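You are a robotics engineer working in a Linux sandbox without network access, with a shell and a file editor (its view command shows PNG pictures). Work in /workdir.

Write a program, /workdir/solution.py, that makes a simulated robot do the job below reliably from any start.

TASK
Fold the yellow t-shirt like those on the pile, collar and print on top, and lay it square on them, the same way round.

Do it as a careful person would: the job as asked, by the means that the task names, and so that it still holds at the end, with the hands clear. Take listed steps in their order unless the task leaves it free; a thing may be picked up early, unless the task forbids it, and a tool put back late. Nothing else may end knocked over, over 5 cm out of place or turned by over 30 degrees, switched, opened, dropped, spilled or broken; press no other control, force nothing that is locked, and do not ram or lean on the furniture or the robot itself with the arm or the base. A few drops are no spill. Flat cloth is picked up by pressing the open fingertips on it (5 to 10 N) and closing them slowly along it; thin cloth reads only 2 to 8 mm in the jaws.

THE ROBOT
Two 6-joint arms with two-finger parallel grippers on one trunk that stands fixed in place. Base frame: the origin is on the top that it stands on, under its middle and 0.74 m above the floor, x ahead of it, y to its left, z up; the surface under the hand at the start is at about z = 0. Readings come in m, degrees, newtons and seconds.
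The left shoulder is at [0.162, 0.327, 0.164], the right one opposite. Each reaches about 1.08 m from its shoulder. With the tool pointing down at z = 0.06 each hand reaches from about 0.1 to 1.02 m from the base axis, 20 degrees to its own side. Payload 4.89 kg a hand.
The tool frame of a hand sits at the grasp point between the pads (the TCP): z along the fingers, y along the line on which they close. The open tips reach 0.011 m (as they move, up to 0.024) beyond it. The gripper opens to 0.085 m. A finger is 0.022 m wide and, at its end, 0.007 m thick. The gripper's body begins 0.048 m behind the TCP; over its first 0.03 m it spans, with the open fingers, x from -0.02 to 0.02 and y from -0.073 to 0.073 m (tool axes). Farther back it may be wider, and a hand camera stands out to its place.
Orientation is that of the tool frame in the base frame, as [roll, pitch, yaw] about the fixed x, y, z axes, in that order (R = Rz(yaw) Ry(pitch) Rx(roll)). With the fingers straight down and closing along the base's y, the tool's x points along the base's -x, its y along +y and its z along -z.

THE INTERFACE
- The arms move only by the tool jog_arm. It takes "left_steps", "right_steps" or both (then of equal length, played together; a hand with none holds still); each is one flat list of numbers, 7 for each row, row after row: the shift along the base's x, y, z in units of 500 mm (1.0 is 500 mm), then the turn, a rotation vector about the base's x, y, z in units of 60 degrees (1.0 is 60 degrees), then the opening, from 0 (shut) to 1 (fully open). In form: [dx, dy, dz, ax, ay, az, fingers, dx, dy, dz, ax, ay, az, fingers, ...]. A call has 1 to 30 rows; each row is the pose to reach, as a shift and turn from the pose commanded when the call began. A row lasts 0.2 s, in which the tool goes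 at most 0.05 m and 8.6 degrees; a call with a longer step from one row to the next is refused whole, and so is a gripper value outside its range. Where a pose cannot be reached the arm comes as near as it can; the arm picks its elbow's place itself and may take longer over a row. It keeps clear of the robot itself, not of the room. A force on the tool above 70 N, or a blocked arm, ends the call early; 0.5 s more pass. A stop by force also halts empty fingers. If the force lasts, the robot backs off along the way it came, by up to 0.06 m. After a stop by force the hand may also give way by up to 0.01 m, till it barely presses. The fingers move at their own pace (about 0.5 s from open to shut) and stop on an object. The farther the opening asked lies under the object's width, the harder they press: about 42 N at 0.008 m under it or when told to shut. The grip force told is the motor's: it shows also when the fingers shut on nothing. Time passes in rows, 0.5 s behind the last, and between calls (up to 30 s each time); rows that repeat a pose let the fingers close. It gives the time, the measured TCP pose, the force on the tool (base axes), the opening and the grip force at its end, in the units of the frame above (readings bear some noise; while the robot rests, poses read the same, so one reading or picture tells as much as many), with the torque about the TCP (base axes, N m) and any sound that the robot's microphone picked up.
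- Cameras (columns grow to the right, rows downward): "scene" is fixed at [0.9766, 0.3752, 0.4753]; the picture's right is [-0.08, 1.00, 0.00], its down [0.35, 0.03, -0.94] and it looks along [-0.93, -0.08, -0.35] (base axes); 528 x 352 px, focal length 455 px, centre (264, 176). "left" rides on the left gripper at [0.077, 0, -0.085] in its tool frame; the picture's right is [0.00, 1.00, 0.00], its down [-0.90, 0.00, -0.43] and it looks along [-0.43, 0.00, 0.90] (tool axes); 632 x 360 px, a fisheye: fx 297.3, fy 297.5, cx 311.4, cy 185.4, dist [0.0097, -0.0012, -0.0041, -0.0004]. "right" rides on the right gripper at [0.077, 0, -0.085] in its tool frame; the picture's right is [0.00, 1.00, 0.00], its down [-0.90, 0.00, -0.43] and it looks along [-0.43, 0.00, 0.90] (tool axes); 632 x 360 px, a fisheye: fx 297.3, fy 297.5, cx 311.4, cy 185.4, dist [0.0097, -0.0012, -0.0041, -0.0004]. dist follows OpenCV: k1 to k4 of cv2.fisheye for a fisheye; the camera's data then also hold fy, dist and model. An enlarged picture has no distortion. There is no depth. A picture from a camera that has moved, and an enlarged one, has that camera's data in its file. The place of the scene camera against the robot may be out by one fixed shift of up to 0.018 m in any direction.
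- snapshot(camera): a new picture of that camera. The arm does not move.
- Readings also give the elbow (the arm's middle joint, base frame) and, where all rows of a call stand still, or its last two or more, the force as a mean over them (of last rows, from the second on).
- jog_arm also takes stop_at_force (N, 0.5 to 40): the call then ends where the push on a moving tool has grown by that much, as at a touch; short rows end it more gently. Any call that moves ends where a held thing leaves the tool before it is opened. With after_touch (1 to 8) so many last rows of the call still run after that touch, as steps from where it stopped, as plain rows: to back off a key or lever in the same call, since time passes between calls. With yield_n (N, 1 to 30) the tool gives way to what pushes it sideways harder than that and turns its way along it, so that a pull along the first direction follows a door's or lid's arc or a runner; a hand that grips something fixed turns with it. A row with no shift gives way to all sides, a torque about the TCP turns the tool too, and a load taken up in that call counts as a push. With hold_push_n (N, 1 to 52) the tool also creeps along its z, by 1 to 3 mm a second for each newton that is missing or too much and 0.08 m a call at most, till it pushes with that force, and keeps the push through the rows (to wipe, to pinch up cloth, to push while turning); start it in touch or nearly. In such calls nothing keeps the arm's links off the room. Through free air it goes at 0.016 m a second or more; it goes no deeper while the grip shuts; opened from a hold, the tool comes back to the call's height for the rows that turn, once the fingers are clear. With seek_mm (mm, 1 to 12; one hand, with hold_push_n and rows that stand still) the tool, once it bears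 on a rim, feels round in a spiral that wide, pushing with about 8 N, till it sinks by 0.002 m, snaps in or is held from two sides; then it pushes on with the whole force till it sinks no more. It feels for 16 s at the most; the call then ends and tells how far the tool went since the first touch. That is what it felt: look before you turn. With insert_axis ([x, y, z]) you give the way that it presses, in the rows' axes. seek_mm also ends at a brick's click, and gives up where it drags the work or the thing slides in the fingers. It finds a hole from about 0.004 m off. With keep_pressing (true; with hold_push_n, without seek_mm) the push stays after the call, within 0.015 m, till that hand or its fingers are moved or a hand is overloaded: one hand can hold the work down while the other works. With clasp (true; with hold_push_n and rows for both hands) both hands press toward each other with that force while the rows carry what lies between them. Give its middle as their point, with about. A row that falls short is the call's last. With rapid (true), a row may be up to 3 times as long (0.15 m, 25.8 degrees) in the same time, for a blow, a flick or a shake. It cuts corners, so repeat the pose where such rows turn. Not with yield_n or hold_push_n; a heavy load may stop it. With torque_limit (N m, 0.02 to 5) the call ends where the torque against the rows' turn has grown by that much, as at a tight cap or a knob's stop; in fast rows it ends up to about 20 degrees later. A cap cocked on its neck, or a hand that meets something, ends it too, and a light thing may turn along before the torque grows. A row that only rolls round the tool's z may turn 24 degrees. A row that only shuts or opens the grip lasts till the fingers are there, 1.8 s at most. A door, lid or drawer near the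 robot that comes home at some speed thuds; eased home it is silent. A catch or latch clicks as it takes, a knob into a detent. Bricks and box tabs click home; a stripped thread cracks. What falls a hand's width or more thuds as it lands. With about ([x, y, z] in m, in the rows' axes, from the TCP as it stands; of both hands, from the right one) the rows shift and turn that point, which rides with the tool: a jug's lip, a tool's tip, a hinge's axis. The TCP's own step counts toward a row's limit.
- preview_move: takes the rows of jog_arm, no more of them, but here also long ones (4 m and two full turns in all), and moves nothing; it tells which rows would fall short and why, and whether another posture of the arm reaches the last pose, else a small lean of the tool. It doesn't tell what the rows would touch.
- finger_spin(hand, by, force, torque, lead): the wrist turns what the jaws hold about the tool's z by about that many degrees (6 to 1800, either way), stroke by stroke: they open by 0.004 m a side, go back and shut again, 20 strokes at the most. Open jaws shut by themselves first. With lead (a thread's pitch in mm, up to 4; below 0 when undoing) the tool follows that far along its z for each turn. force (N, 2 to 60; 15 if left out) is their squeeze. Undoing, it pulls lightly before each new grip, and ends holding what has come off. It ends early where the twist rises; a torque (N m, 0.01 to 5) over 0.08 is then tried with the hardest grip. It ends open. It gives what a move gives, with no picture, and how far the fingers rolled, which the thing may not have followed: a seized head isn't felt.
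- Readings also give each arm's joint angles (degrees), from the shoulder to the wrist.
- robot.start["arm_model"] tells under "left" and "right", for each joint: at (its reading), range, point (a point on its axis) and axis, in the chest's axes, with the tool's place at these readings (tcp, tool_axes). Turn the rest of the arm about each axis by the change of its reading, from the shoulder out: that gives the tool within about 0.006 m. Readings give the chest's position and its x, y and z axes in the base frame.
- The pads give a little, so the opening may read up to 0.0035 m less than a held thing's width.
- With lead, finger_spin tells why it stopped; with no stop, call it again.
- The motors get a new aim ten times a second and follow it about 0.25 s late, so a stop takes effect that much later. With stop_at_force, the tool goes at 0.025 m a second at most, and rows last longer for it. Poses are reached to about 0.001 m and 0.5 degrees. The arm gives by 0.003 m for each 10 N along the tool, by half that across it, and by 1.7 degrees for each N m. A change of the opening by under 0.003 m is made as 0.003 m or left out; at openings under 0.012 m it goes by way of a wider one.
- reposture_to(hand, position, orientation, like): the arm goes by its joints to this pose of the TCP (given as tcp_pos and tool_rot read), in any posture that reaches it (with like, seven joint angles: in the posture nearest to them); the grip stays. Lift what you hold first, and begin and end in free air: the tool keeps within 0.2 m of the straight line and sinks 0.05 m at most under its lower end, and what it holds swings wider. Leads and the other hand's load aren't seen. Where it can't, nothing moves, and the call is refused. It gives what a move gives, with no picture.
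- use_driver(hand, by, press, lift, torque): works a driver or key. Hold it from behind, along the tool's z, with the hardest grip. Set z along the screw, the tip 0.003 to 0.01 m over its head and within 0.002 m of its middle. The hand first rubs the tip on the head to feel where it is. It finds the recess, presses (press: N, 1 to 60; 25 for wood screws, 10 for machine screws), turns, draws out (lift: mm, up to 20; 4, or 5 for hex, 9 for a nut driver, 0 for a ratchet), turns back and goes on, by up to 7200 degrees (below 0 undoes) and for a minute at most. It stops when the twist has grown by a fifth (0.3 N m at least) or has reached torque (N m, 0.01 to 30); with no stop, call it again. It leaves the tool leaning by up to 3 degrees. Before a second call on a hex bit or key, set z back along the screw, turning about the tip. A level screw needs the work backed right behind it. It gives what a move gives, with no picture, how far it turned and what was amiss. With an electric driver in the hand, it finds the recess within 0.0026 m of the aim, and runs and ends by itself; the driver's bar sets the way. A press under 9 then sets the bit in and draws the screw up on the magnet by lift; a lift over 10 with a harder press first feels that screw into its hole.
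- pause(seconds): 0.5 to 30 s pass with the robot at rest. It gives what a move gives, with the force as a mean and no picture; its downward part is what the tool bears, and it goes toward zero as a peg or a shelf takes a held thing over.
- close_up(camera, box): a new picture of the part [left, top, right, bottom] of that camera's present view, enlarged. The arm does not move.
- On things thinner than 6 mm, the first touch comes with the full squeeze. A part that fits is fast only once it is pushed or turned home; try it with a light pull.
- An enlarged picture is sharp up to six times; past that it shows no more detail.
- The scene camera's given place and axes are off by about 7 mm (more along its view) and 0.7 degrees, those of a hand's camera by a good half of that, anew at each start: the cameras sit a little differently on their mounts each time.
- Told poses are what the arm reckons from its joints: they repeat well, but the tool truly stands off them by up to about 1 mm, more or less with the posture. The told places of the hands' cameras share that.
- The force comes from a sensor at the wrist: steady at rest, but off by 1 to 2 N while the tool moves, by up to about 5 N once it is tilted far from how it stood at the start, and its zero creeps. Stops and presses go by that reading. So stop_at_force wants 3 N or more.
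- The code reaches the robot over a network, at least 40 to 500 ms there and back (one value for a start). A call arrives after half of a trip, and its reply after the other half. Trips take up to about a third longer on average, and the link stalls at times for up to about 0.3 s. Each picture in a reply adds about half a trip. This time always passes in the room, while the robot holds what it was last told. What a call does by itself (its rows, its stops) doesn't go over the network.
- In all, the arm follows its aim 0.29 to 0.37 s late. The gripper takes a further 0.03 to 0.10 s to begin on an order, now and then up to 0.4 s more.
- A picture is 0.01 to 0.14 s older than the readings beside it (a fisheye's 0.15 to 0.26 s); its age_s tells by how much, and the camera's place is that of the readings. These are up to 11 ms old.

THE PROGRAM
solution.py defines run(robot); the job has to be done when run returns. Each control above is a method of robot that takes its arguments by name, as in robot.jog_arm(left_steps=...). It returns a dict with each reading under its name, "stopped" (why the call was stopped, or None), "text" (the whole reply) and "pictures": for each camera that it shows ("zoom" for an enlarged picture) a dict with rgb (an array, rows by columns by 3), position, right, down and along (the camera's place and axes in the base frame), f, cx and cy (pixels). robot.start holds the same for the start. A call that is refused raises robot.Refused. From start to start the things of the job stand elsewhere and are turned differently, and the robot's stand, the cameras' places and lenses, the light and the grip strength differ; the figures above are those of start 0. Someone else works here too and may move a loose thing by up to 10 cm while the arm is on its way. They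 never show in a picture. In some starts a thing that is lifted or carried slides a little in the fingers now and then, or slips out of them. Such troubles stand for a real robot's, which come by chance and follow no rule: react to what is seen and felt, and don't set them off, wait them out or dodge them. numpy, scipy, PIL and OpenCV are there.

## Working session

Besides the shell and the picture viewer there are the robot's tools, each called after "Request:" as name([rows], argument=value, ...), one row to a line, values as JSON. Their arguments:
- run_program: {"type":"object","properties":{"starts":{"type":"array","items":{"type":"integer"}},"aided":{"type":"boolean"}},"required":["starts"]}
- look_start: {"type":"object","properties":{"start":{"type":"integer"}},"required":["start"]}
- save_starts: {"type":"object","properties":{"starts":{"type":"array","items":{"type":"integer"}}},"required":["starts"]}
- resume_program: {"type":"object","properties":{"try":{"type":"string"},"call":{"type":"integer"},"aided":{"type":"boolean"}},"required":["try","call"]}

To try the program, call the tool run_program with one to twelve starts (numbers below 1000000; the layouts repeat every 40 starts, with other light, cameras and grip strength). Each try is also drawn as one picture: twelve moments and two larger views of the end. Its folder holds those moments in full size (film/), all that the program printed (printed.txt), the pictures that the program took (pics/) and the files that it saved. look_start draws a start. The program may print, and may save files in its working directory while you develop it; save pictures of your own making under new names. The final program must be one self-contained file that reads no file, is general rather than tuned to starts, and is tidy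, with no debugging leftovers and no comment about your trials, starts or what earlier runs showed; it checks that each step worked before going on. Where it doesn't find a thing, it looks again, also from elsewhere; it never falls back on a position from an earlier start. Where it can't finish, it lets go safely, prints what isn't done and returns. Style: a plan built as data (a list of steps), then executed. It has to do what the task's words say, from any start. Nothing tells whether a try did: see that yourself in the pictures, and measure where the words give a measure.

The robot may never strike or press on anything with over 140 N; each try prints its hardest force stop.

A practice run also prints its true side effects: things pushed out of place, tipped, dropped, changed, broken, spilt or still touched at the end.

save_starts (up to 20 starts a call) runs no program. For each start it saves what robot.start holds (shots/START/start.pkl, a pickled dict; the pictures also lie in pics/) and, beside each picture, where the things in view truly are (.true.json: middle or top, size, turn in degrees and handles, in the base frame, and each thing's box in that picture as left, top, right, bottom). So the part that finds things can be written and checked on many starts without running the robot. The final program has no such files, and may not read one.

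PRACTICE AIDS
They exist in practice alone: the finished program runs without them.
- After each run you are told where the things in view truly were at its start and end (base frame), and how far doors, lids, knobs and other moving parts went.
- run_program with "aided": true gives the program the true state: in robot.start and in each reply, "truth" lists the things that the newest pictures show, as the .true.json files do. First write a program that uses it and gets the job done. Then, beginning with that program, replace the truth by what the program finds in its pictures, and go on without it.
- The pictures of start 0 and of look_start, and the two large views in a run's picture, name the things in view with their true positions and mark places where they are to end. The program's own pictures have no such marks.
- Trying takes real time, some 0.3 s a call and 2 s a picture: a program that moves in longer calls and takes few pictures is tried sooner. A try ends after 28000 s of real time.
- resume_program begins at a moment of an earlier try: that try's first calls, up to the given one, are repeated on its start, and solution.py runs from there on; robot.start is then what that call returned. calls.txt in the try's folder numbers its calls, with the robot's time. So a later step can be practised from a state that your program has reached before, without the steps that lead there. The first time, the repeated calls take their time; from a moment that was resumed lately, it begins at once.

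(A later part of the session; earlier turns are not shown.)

View /workdir/dev/v.png

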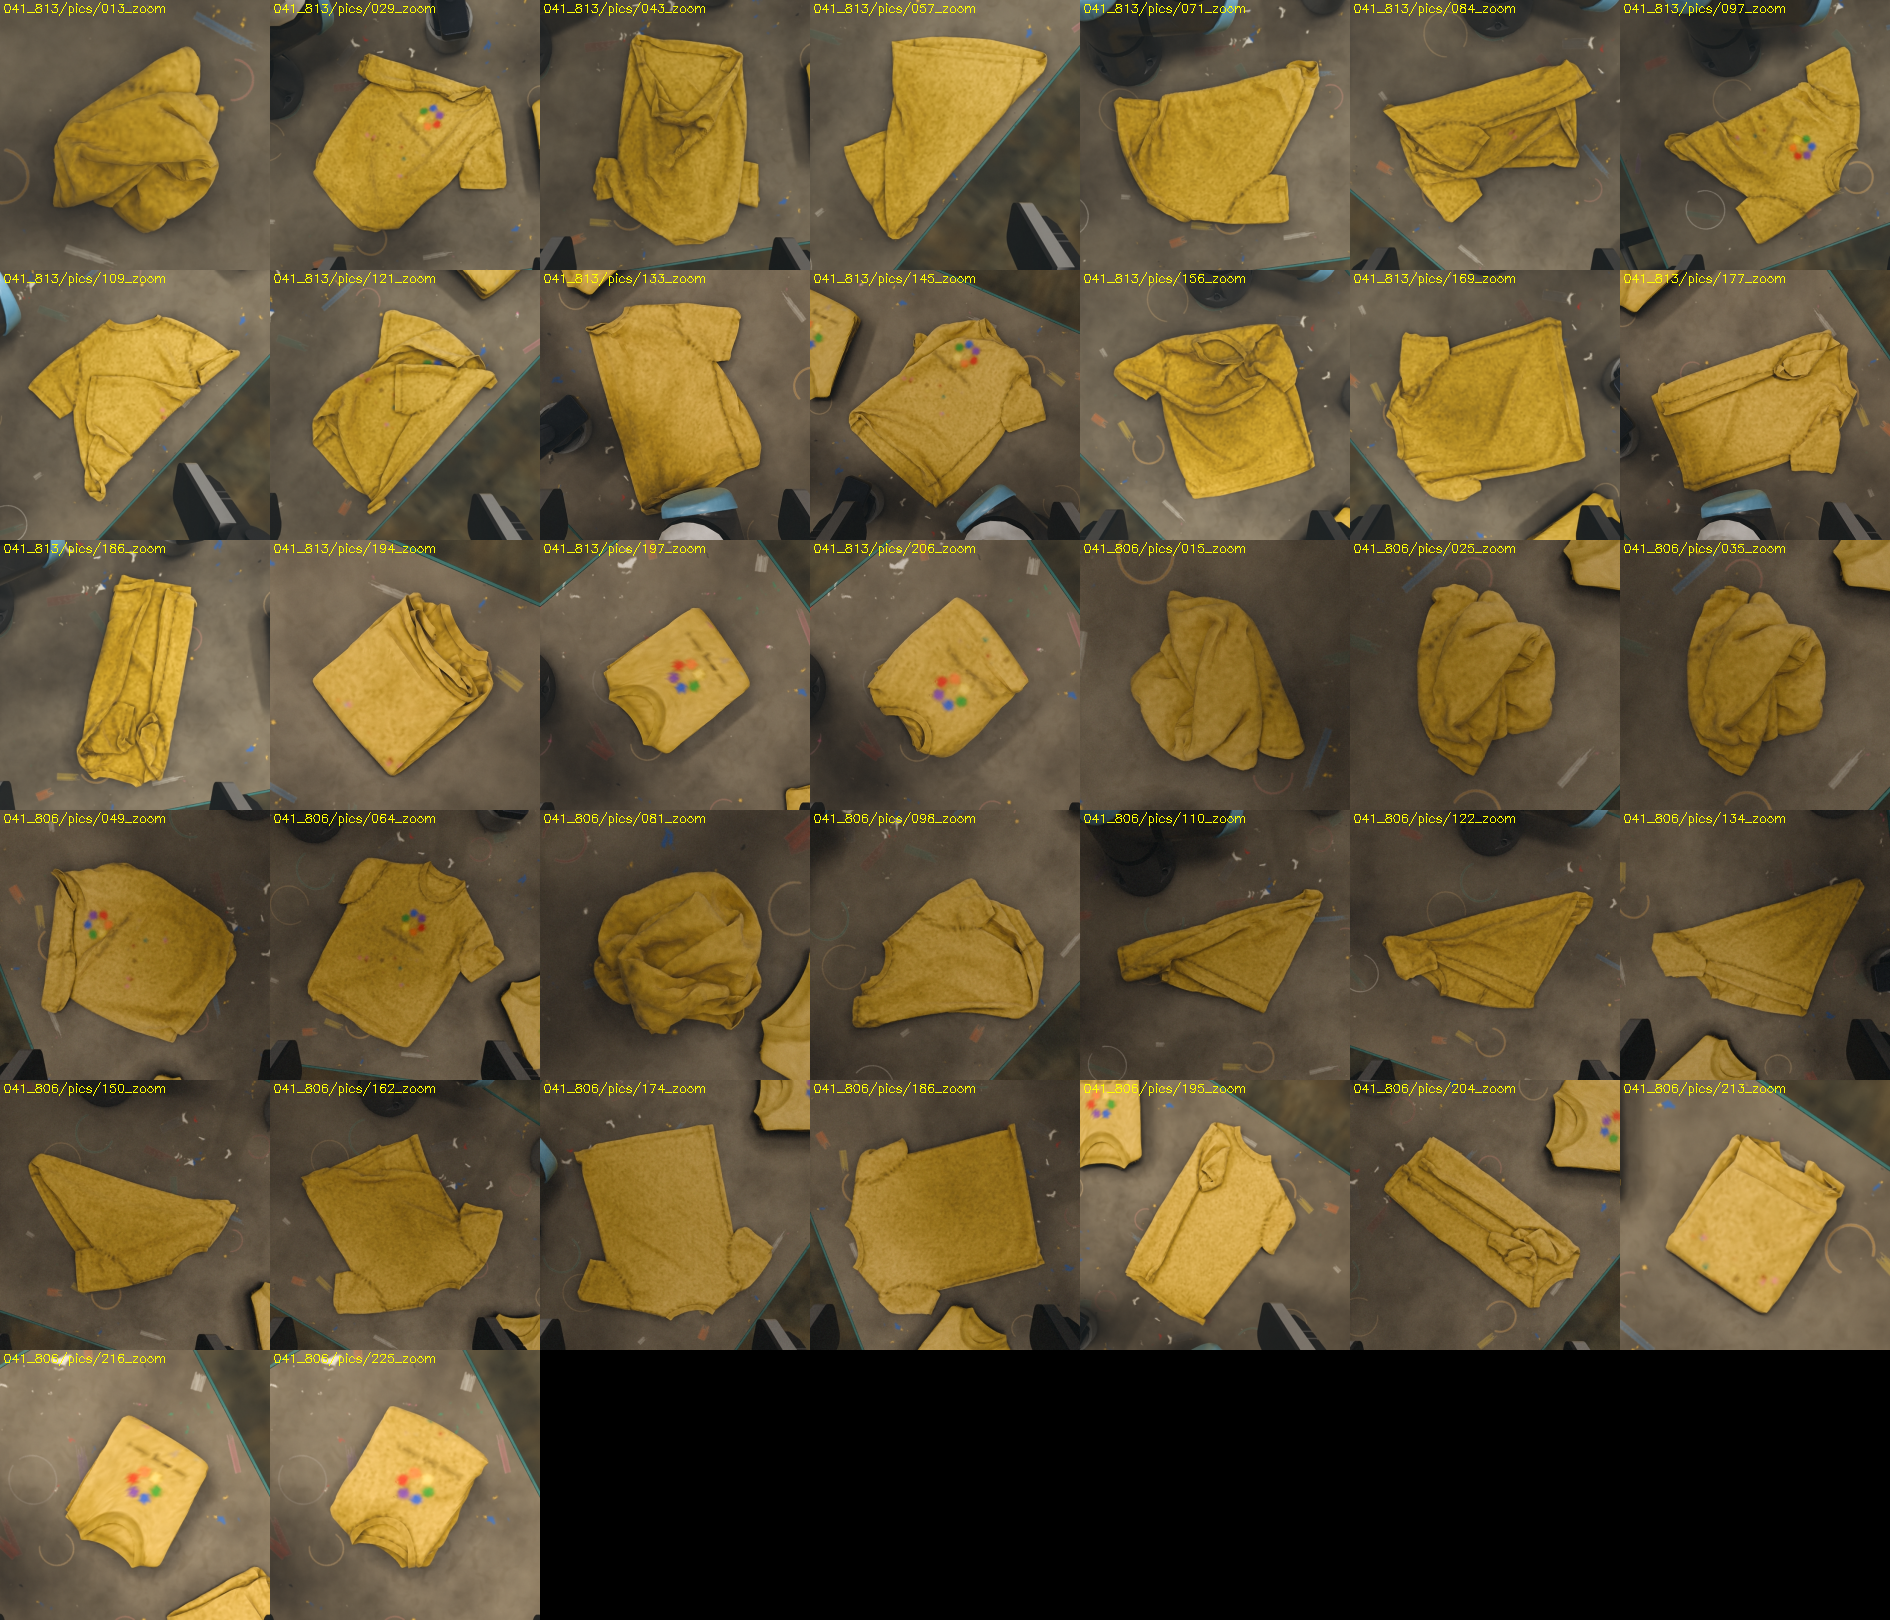

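```bash
cd /workdir && sed -n 10,72p runs/041_start806/calls.txt | tr '\n' ';'; echo; ls runs/041_start806/pics | grep png | tr '\n' ' ' | cut -c1-900; echo; ls runs/041_start806/film; cmp solution.py runs/041_start806/solution.py && echo same-as-tested; grep -n "open(\|import \|print(" solution.py; grep -n -i "#.*\(trial\|earlier run\|start [0-9]\|debug\|todo\)" solution.py
```

```text
10 16.6 s jog_arm;11 17.1 s snapshot;12 18.1 s close_up;13 37.5 s jog_arm;14 40.2 s jog_arm;15 43.0 s jog_arm;16 45.5 s jog_arm;17 49.2 s jog_arm;18 49.7 s snapshot;19 50.6 s close_up;20 56.0 s jog_arm;21 58.8 s jog_arm;22 61.6 s jog_arm;23 64.2 s jog_arm;24 67.7 s jog_arm;25 68.1 s snapshot;26 69.0 s close_up;27 75.0 s jog_arm;28 77.8 s jog_arm;29 82.9 s jog_arm;30 85.7 s jog_arm;31 90.5 s jog_arm;32 95.1 s jog_arm;33 97.6 s jog_arm;34 100.8 s jog_arm;35 101.3 s snapshot;36 102.3 s close_up;37 109.0 s jog_arm;38 111.8 s jog_arm;39 117.3 s jog_arm;40 118.7 s jog_arm;41 121.1 s jog_arm;42 124.6 s jog_arm;43 129.2 s jog_arm;44 131.8 s jog_arm;45 135.1 s jog_arm;46 135.7 s snapshot;47 136.9 s close_up;48 144.9 s jog_arm;49 147.9 s jog_arm;50 151.8 s jog_arm;51 155.2 s jog_arm;52 158.5 s jog_arm;53 160.9 s jog_arm;54 168.0 s jog_arm;55 171.6 s jog_arm;56 176.0 s jog_arm;57 176.4 s snapshot;58 179.7 s jog_arm;59 180.2 s snapshot;60 181.2 s close_up;61 186.8 s jog_arm;62 189.6 s jog_arm;63 197.0 s jog_arm;64 202.6 s jog_arm;65 208.1 s jog_arm;66 213.3 s jog_arm;67 217.9 s jog_arm;68 220.5 s jog_arm;69 223.4 s jog_arm;70 223.9 s snapshot;71 227.1 s jog_arm;72 227.6 s snapshot;
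000_left.png 000_right.png 000_scene.png 002_left.png 003_right.png 006_left.png 007_right.png 009_left.png 010_right.png 013_right.png 015_zoom.png 024_right.png 025_zoom.png 034_right.png 035_zoom.png 048_right.png 049_zoom.png 063_right.png 064_zoom.png 077_right.png 080_right.png 081_zoom.png 094_left.png 097_right.png 098_zoom.png 109_right.png 110_zoom.png 121_right.png 122_zoom.png 133_right.png 134_zoom.png 149_right.png 150_zoom.png 161_right.png 162_zoom.png 173_right.png 174_zoom.png 185_right.png 186_zoom.png 194_left.png 195_zoom.png 203_right.png 204_zoom.png 212_left.png 213_zoom.png 215_left.png 216_zoom.png 224_left.png 225_zoom.png 

00_0s.png
01_37s.png
02_62s.png
03_83s.png
04_117s.png
05_155s.png
06_203s.png
07_258s.png
08_325s.png
09_389s.png
10_484s.png
11_576s.png
same-as-tested
6:import re
7:from collections import namedtuple
8:from itertools import product, takewhile
10:import cv2
11:import numpy as np
12:from scipy import ndimage
13:from scipy.optimize import least_squares, minimize
14:from scipy.spatial.transform import Rotation
950:def aim_to_open():
1447:                yield grasp, lambda span: aim_to_open(), np.inf
1589:            print(f"Could not {step.name}: {setback}.")
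1593:                print("Not done: " + "; ".join(left.name for left in PLAN[index:]) + ".")
1598:    print("The shirt is folded and lies on the pile.")
```

View /workdir/runs/041_start806/film.png

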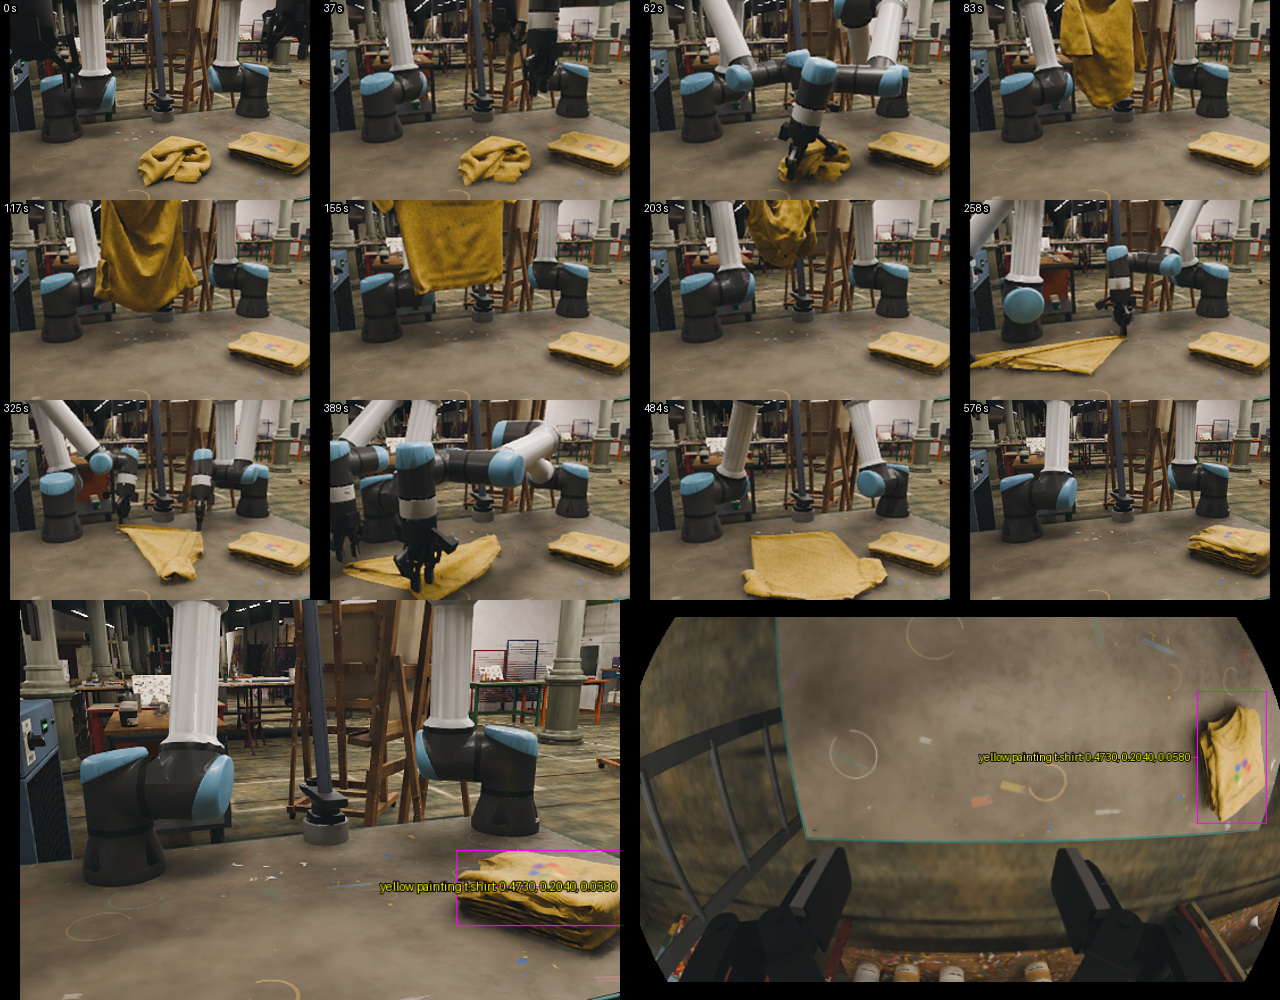

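View /workdir/runs/041_start813/film.png

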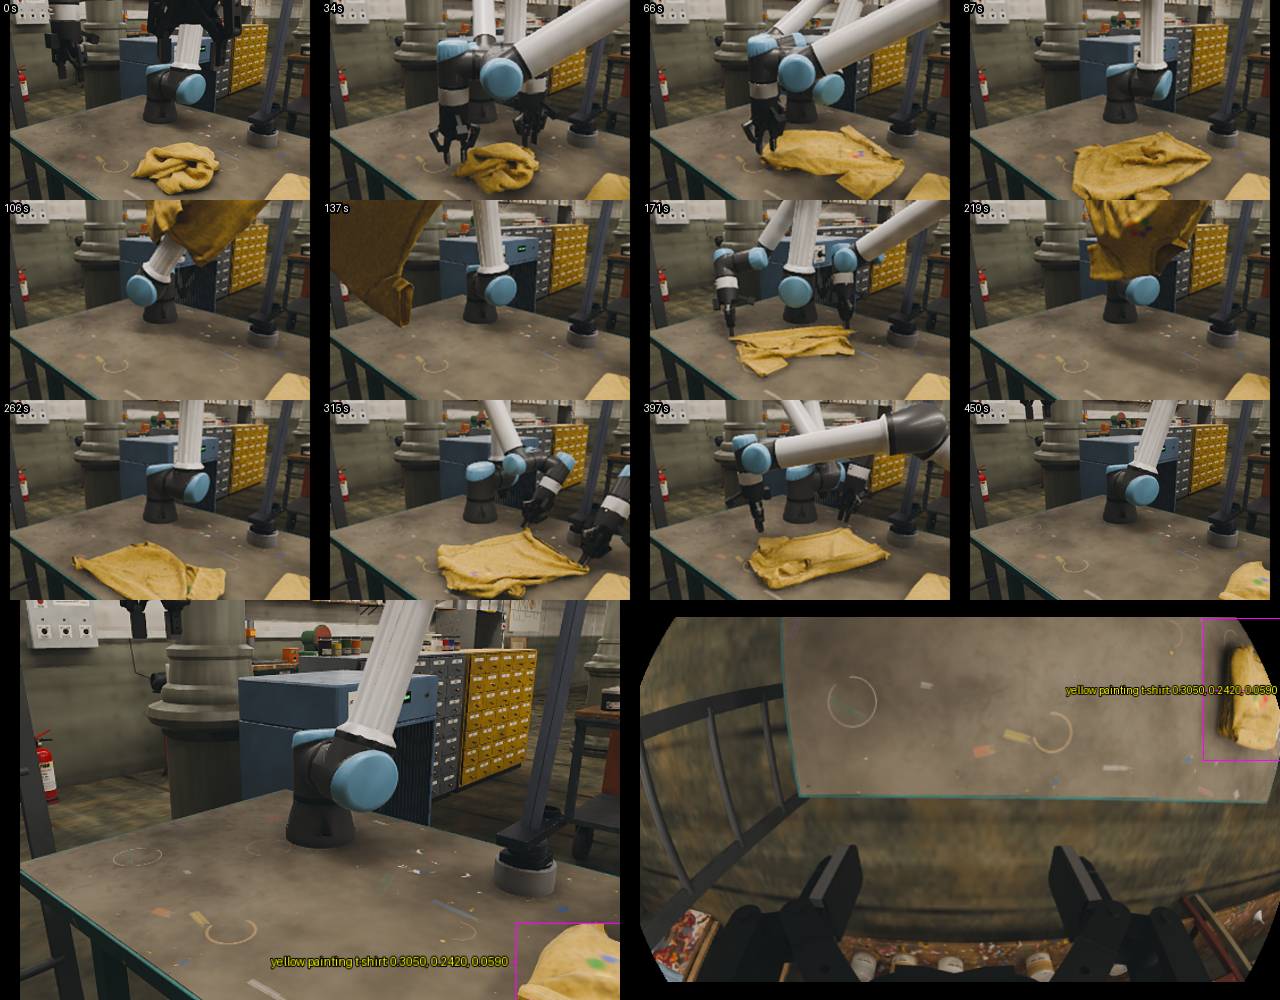

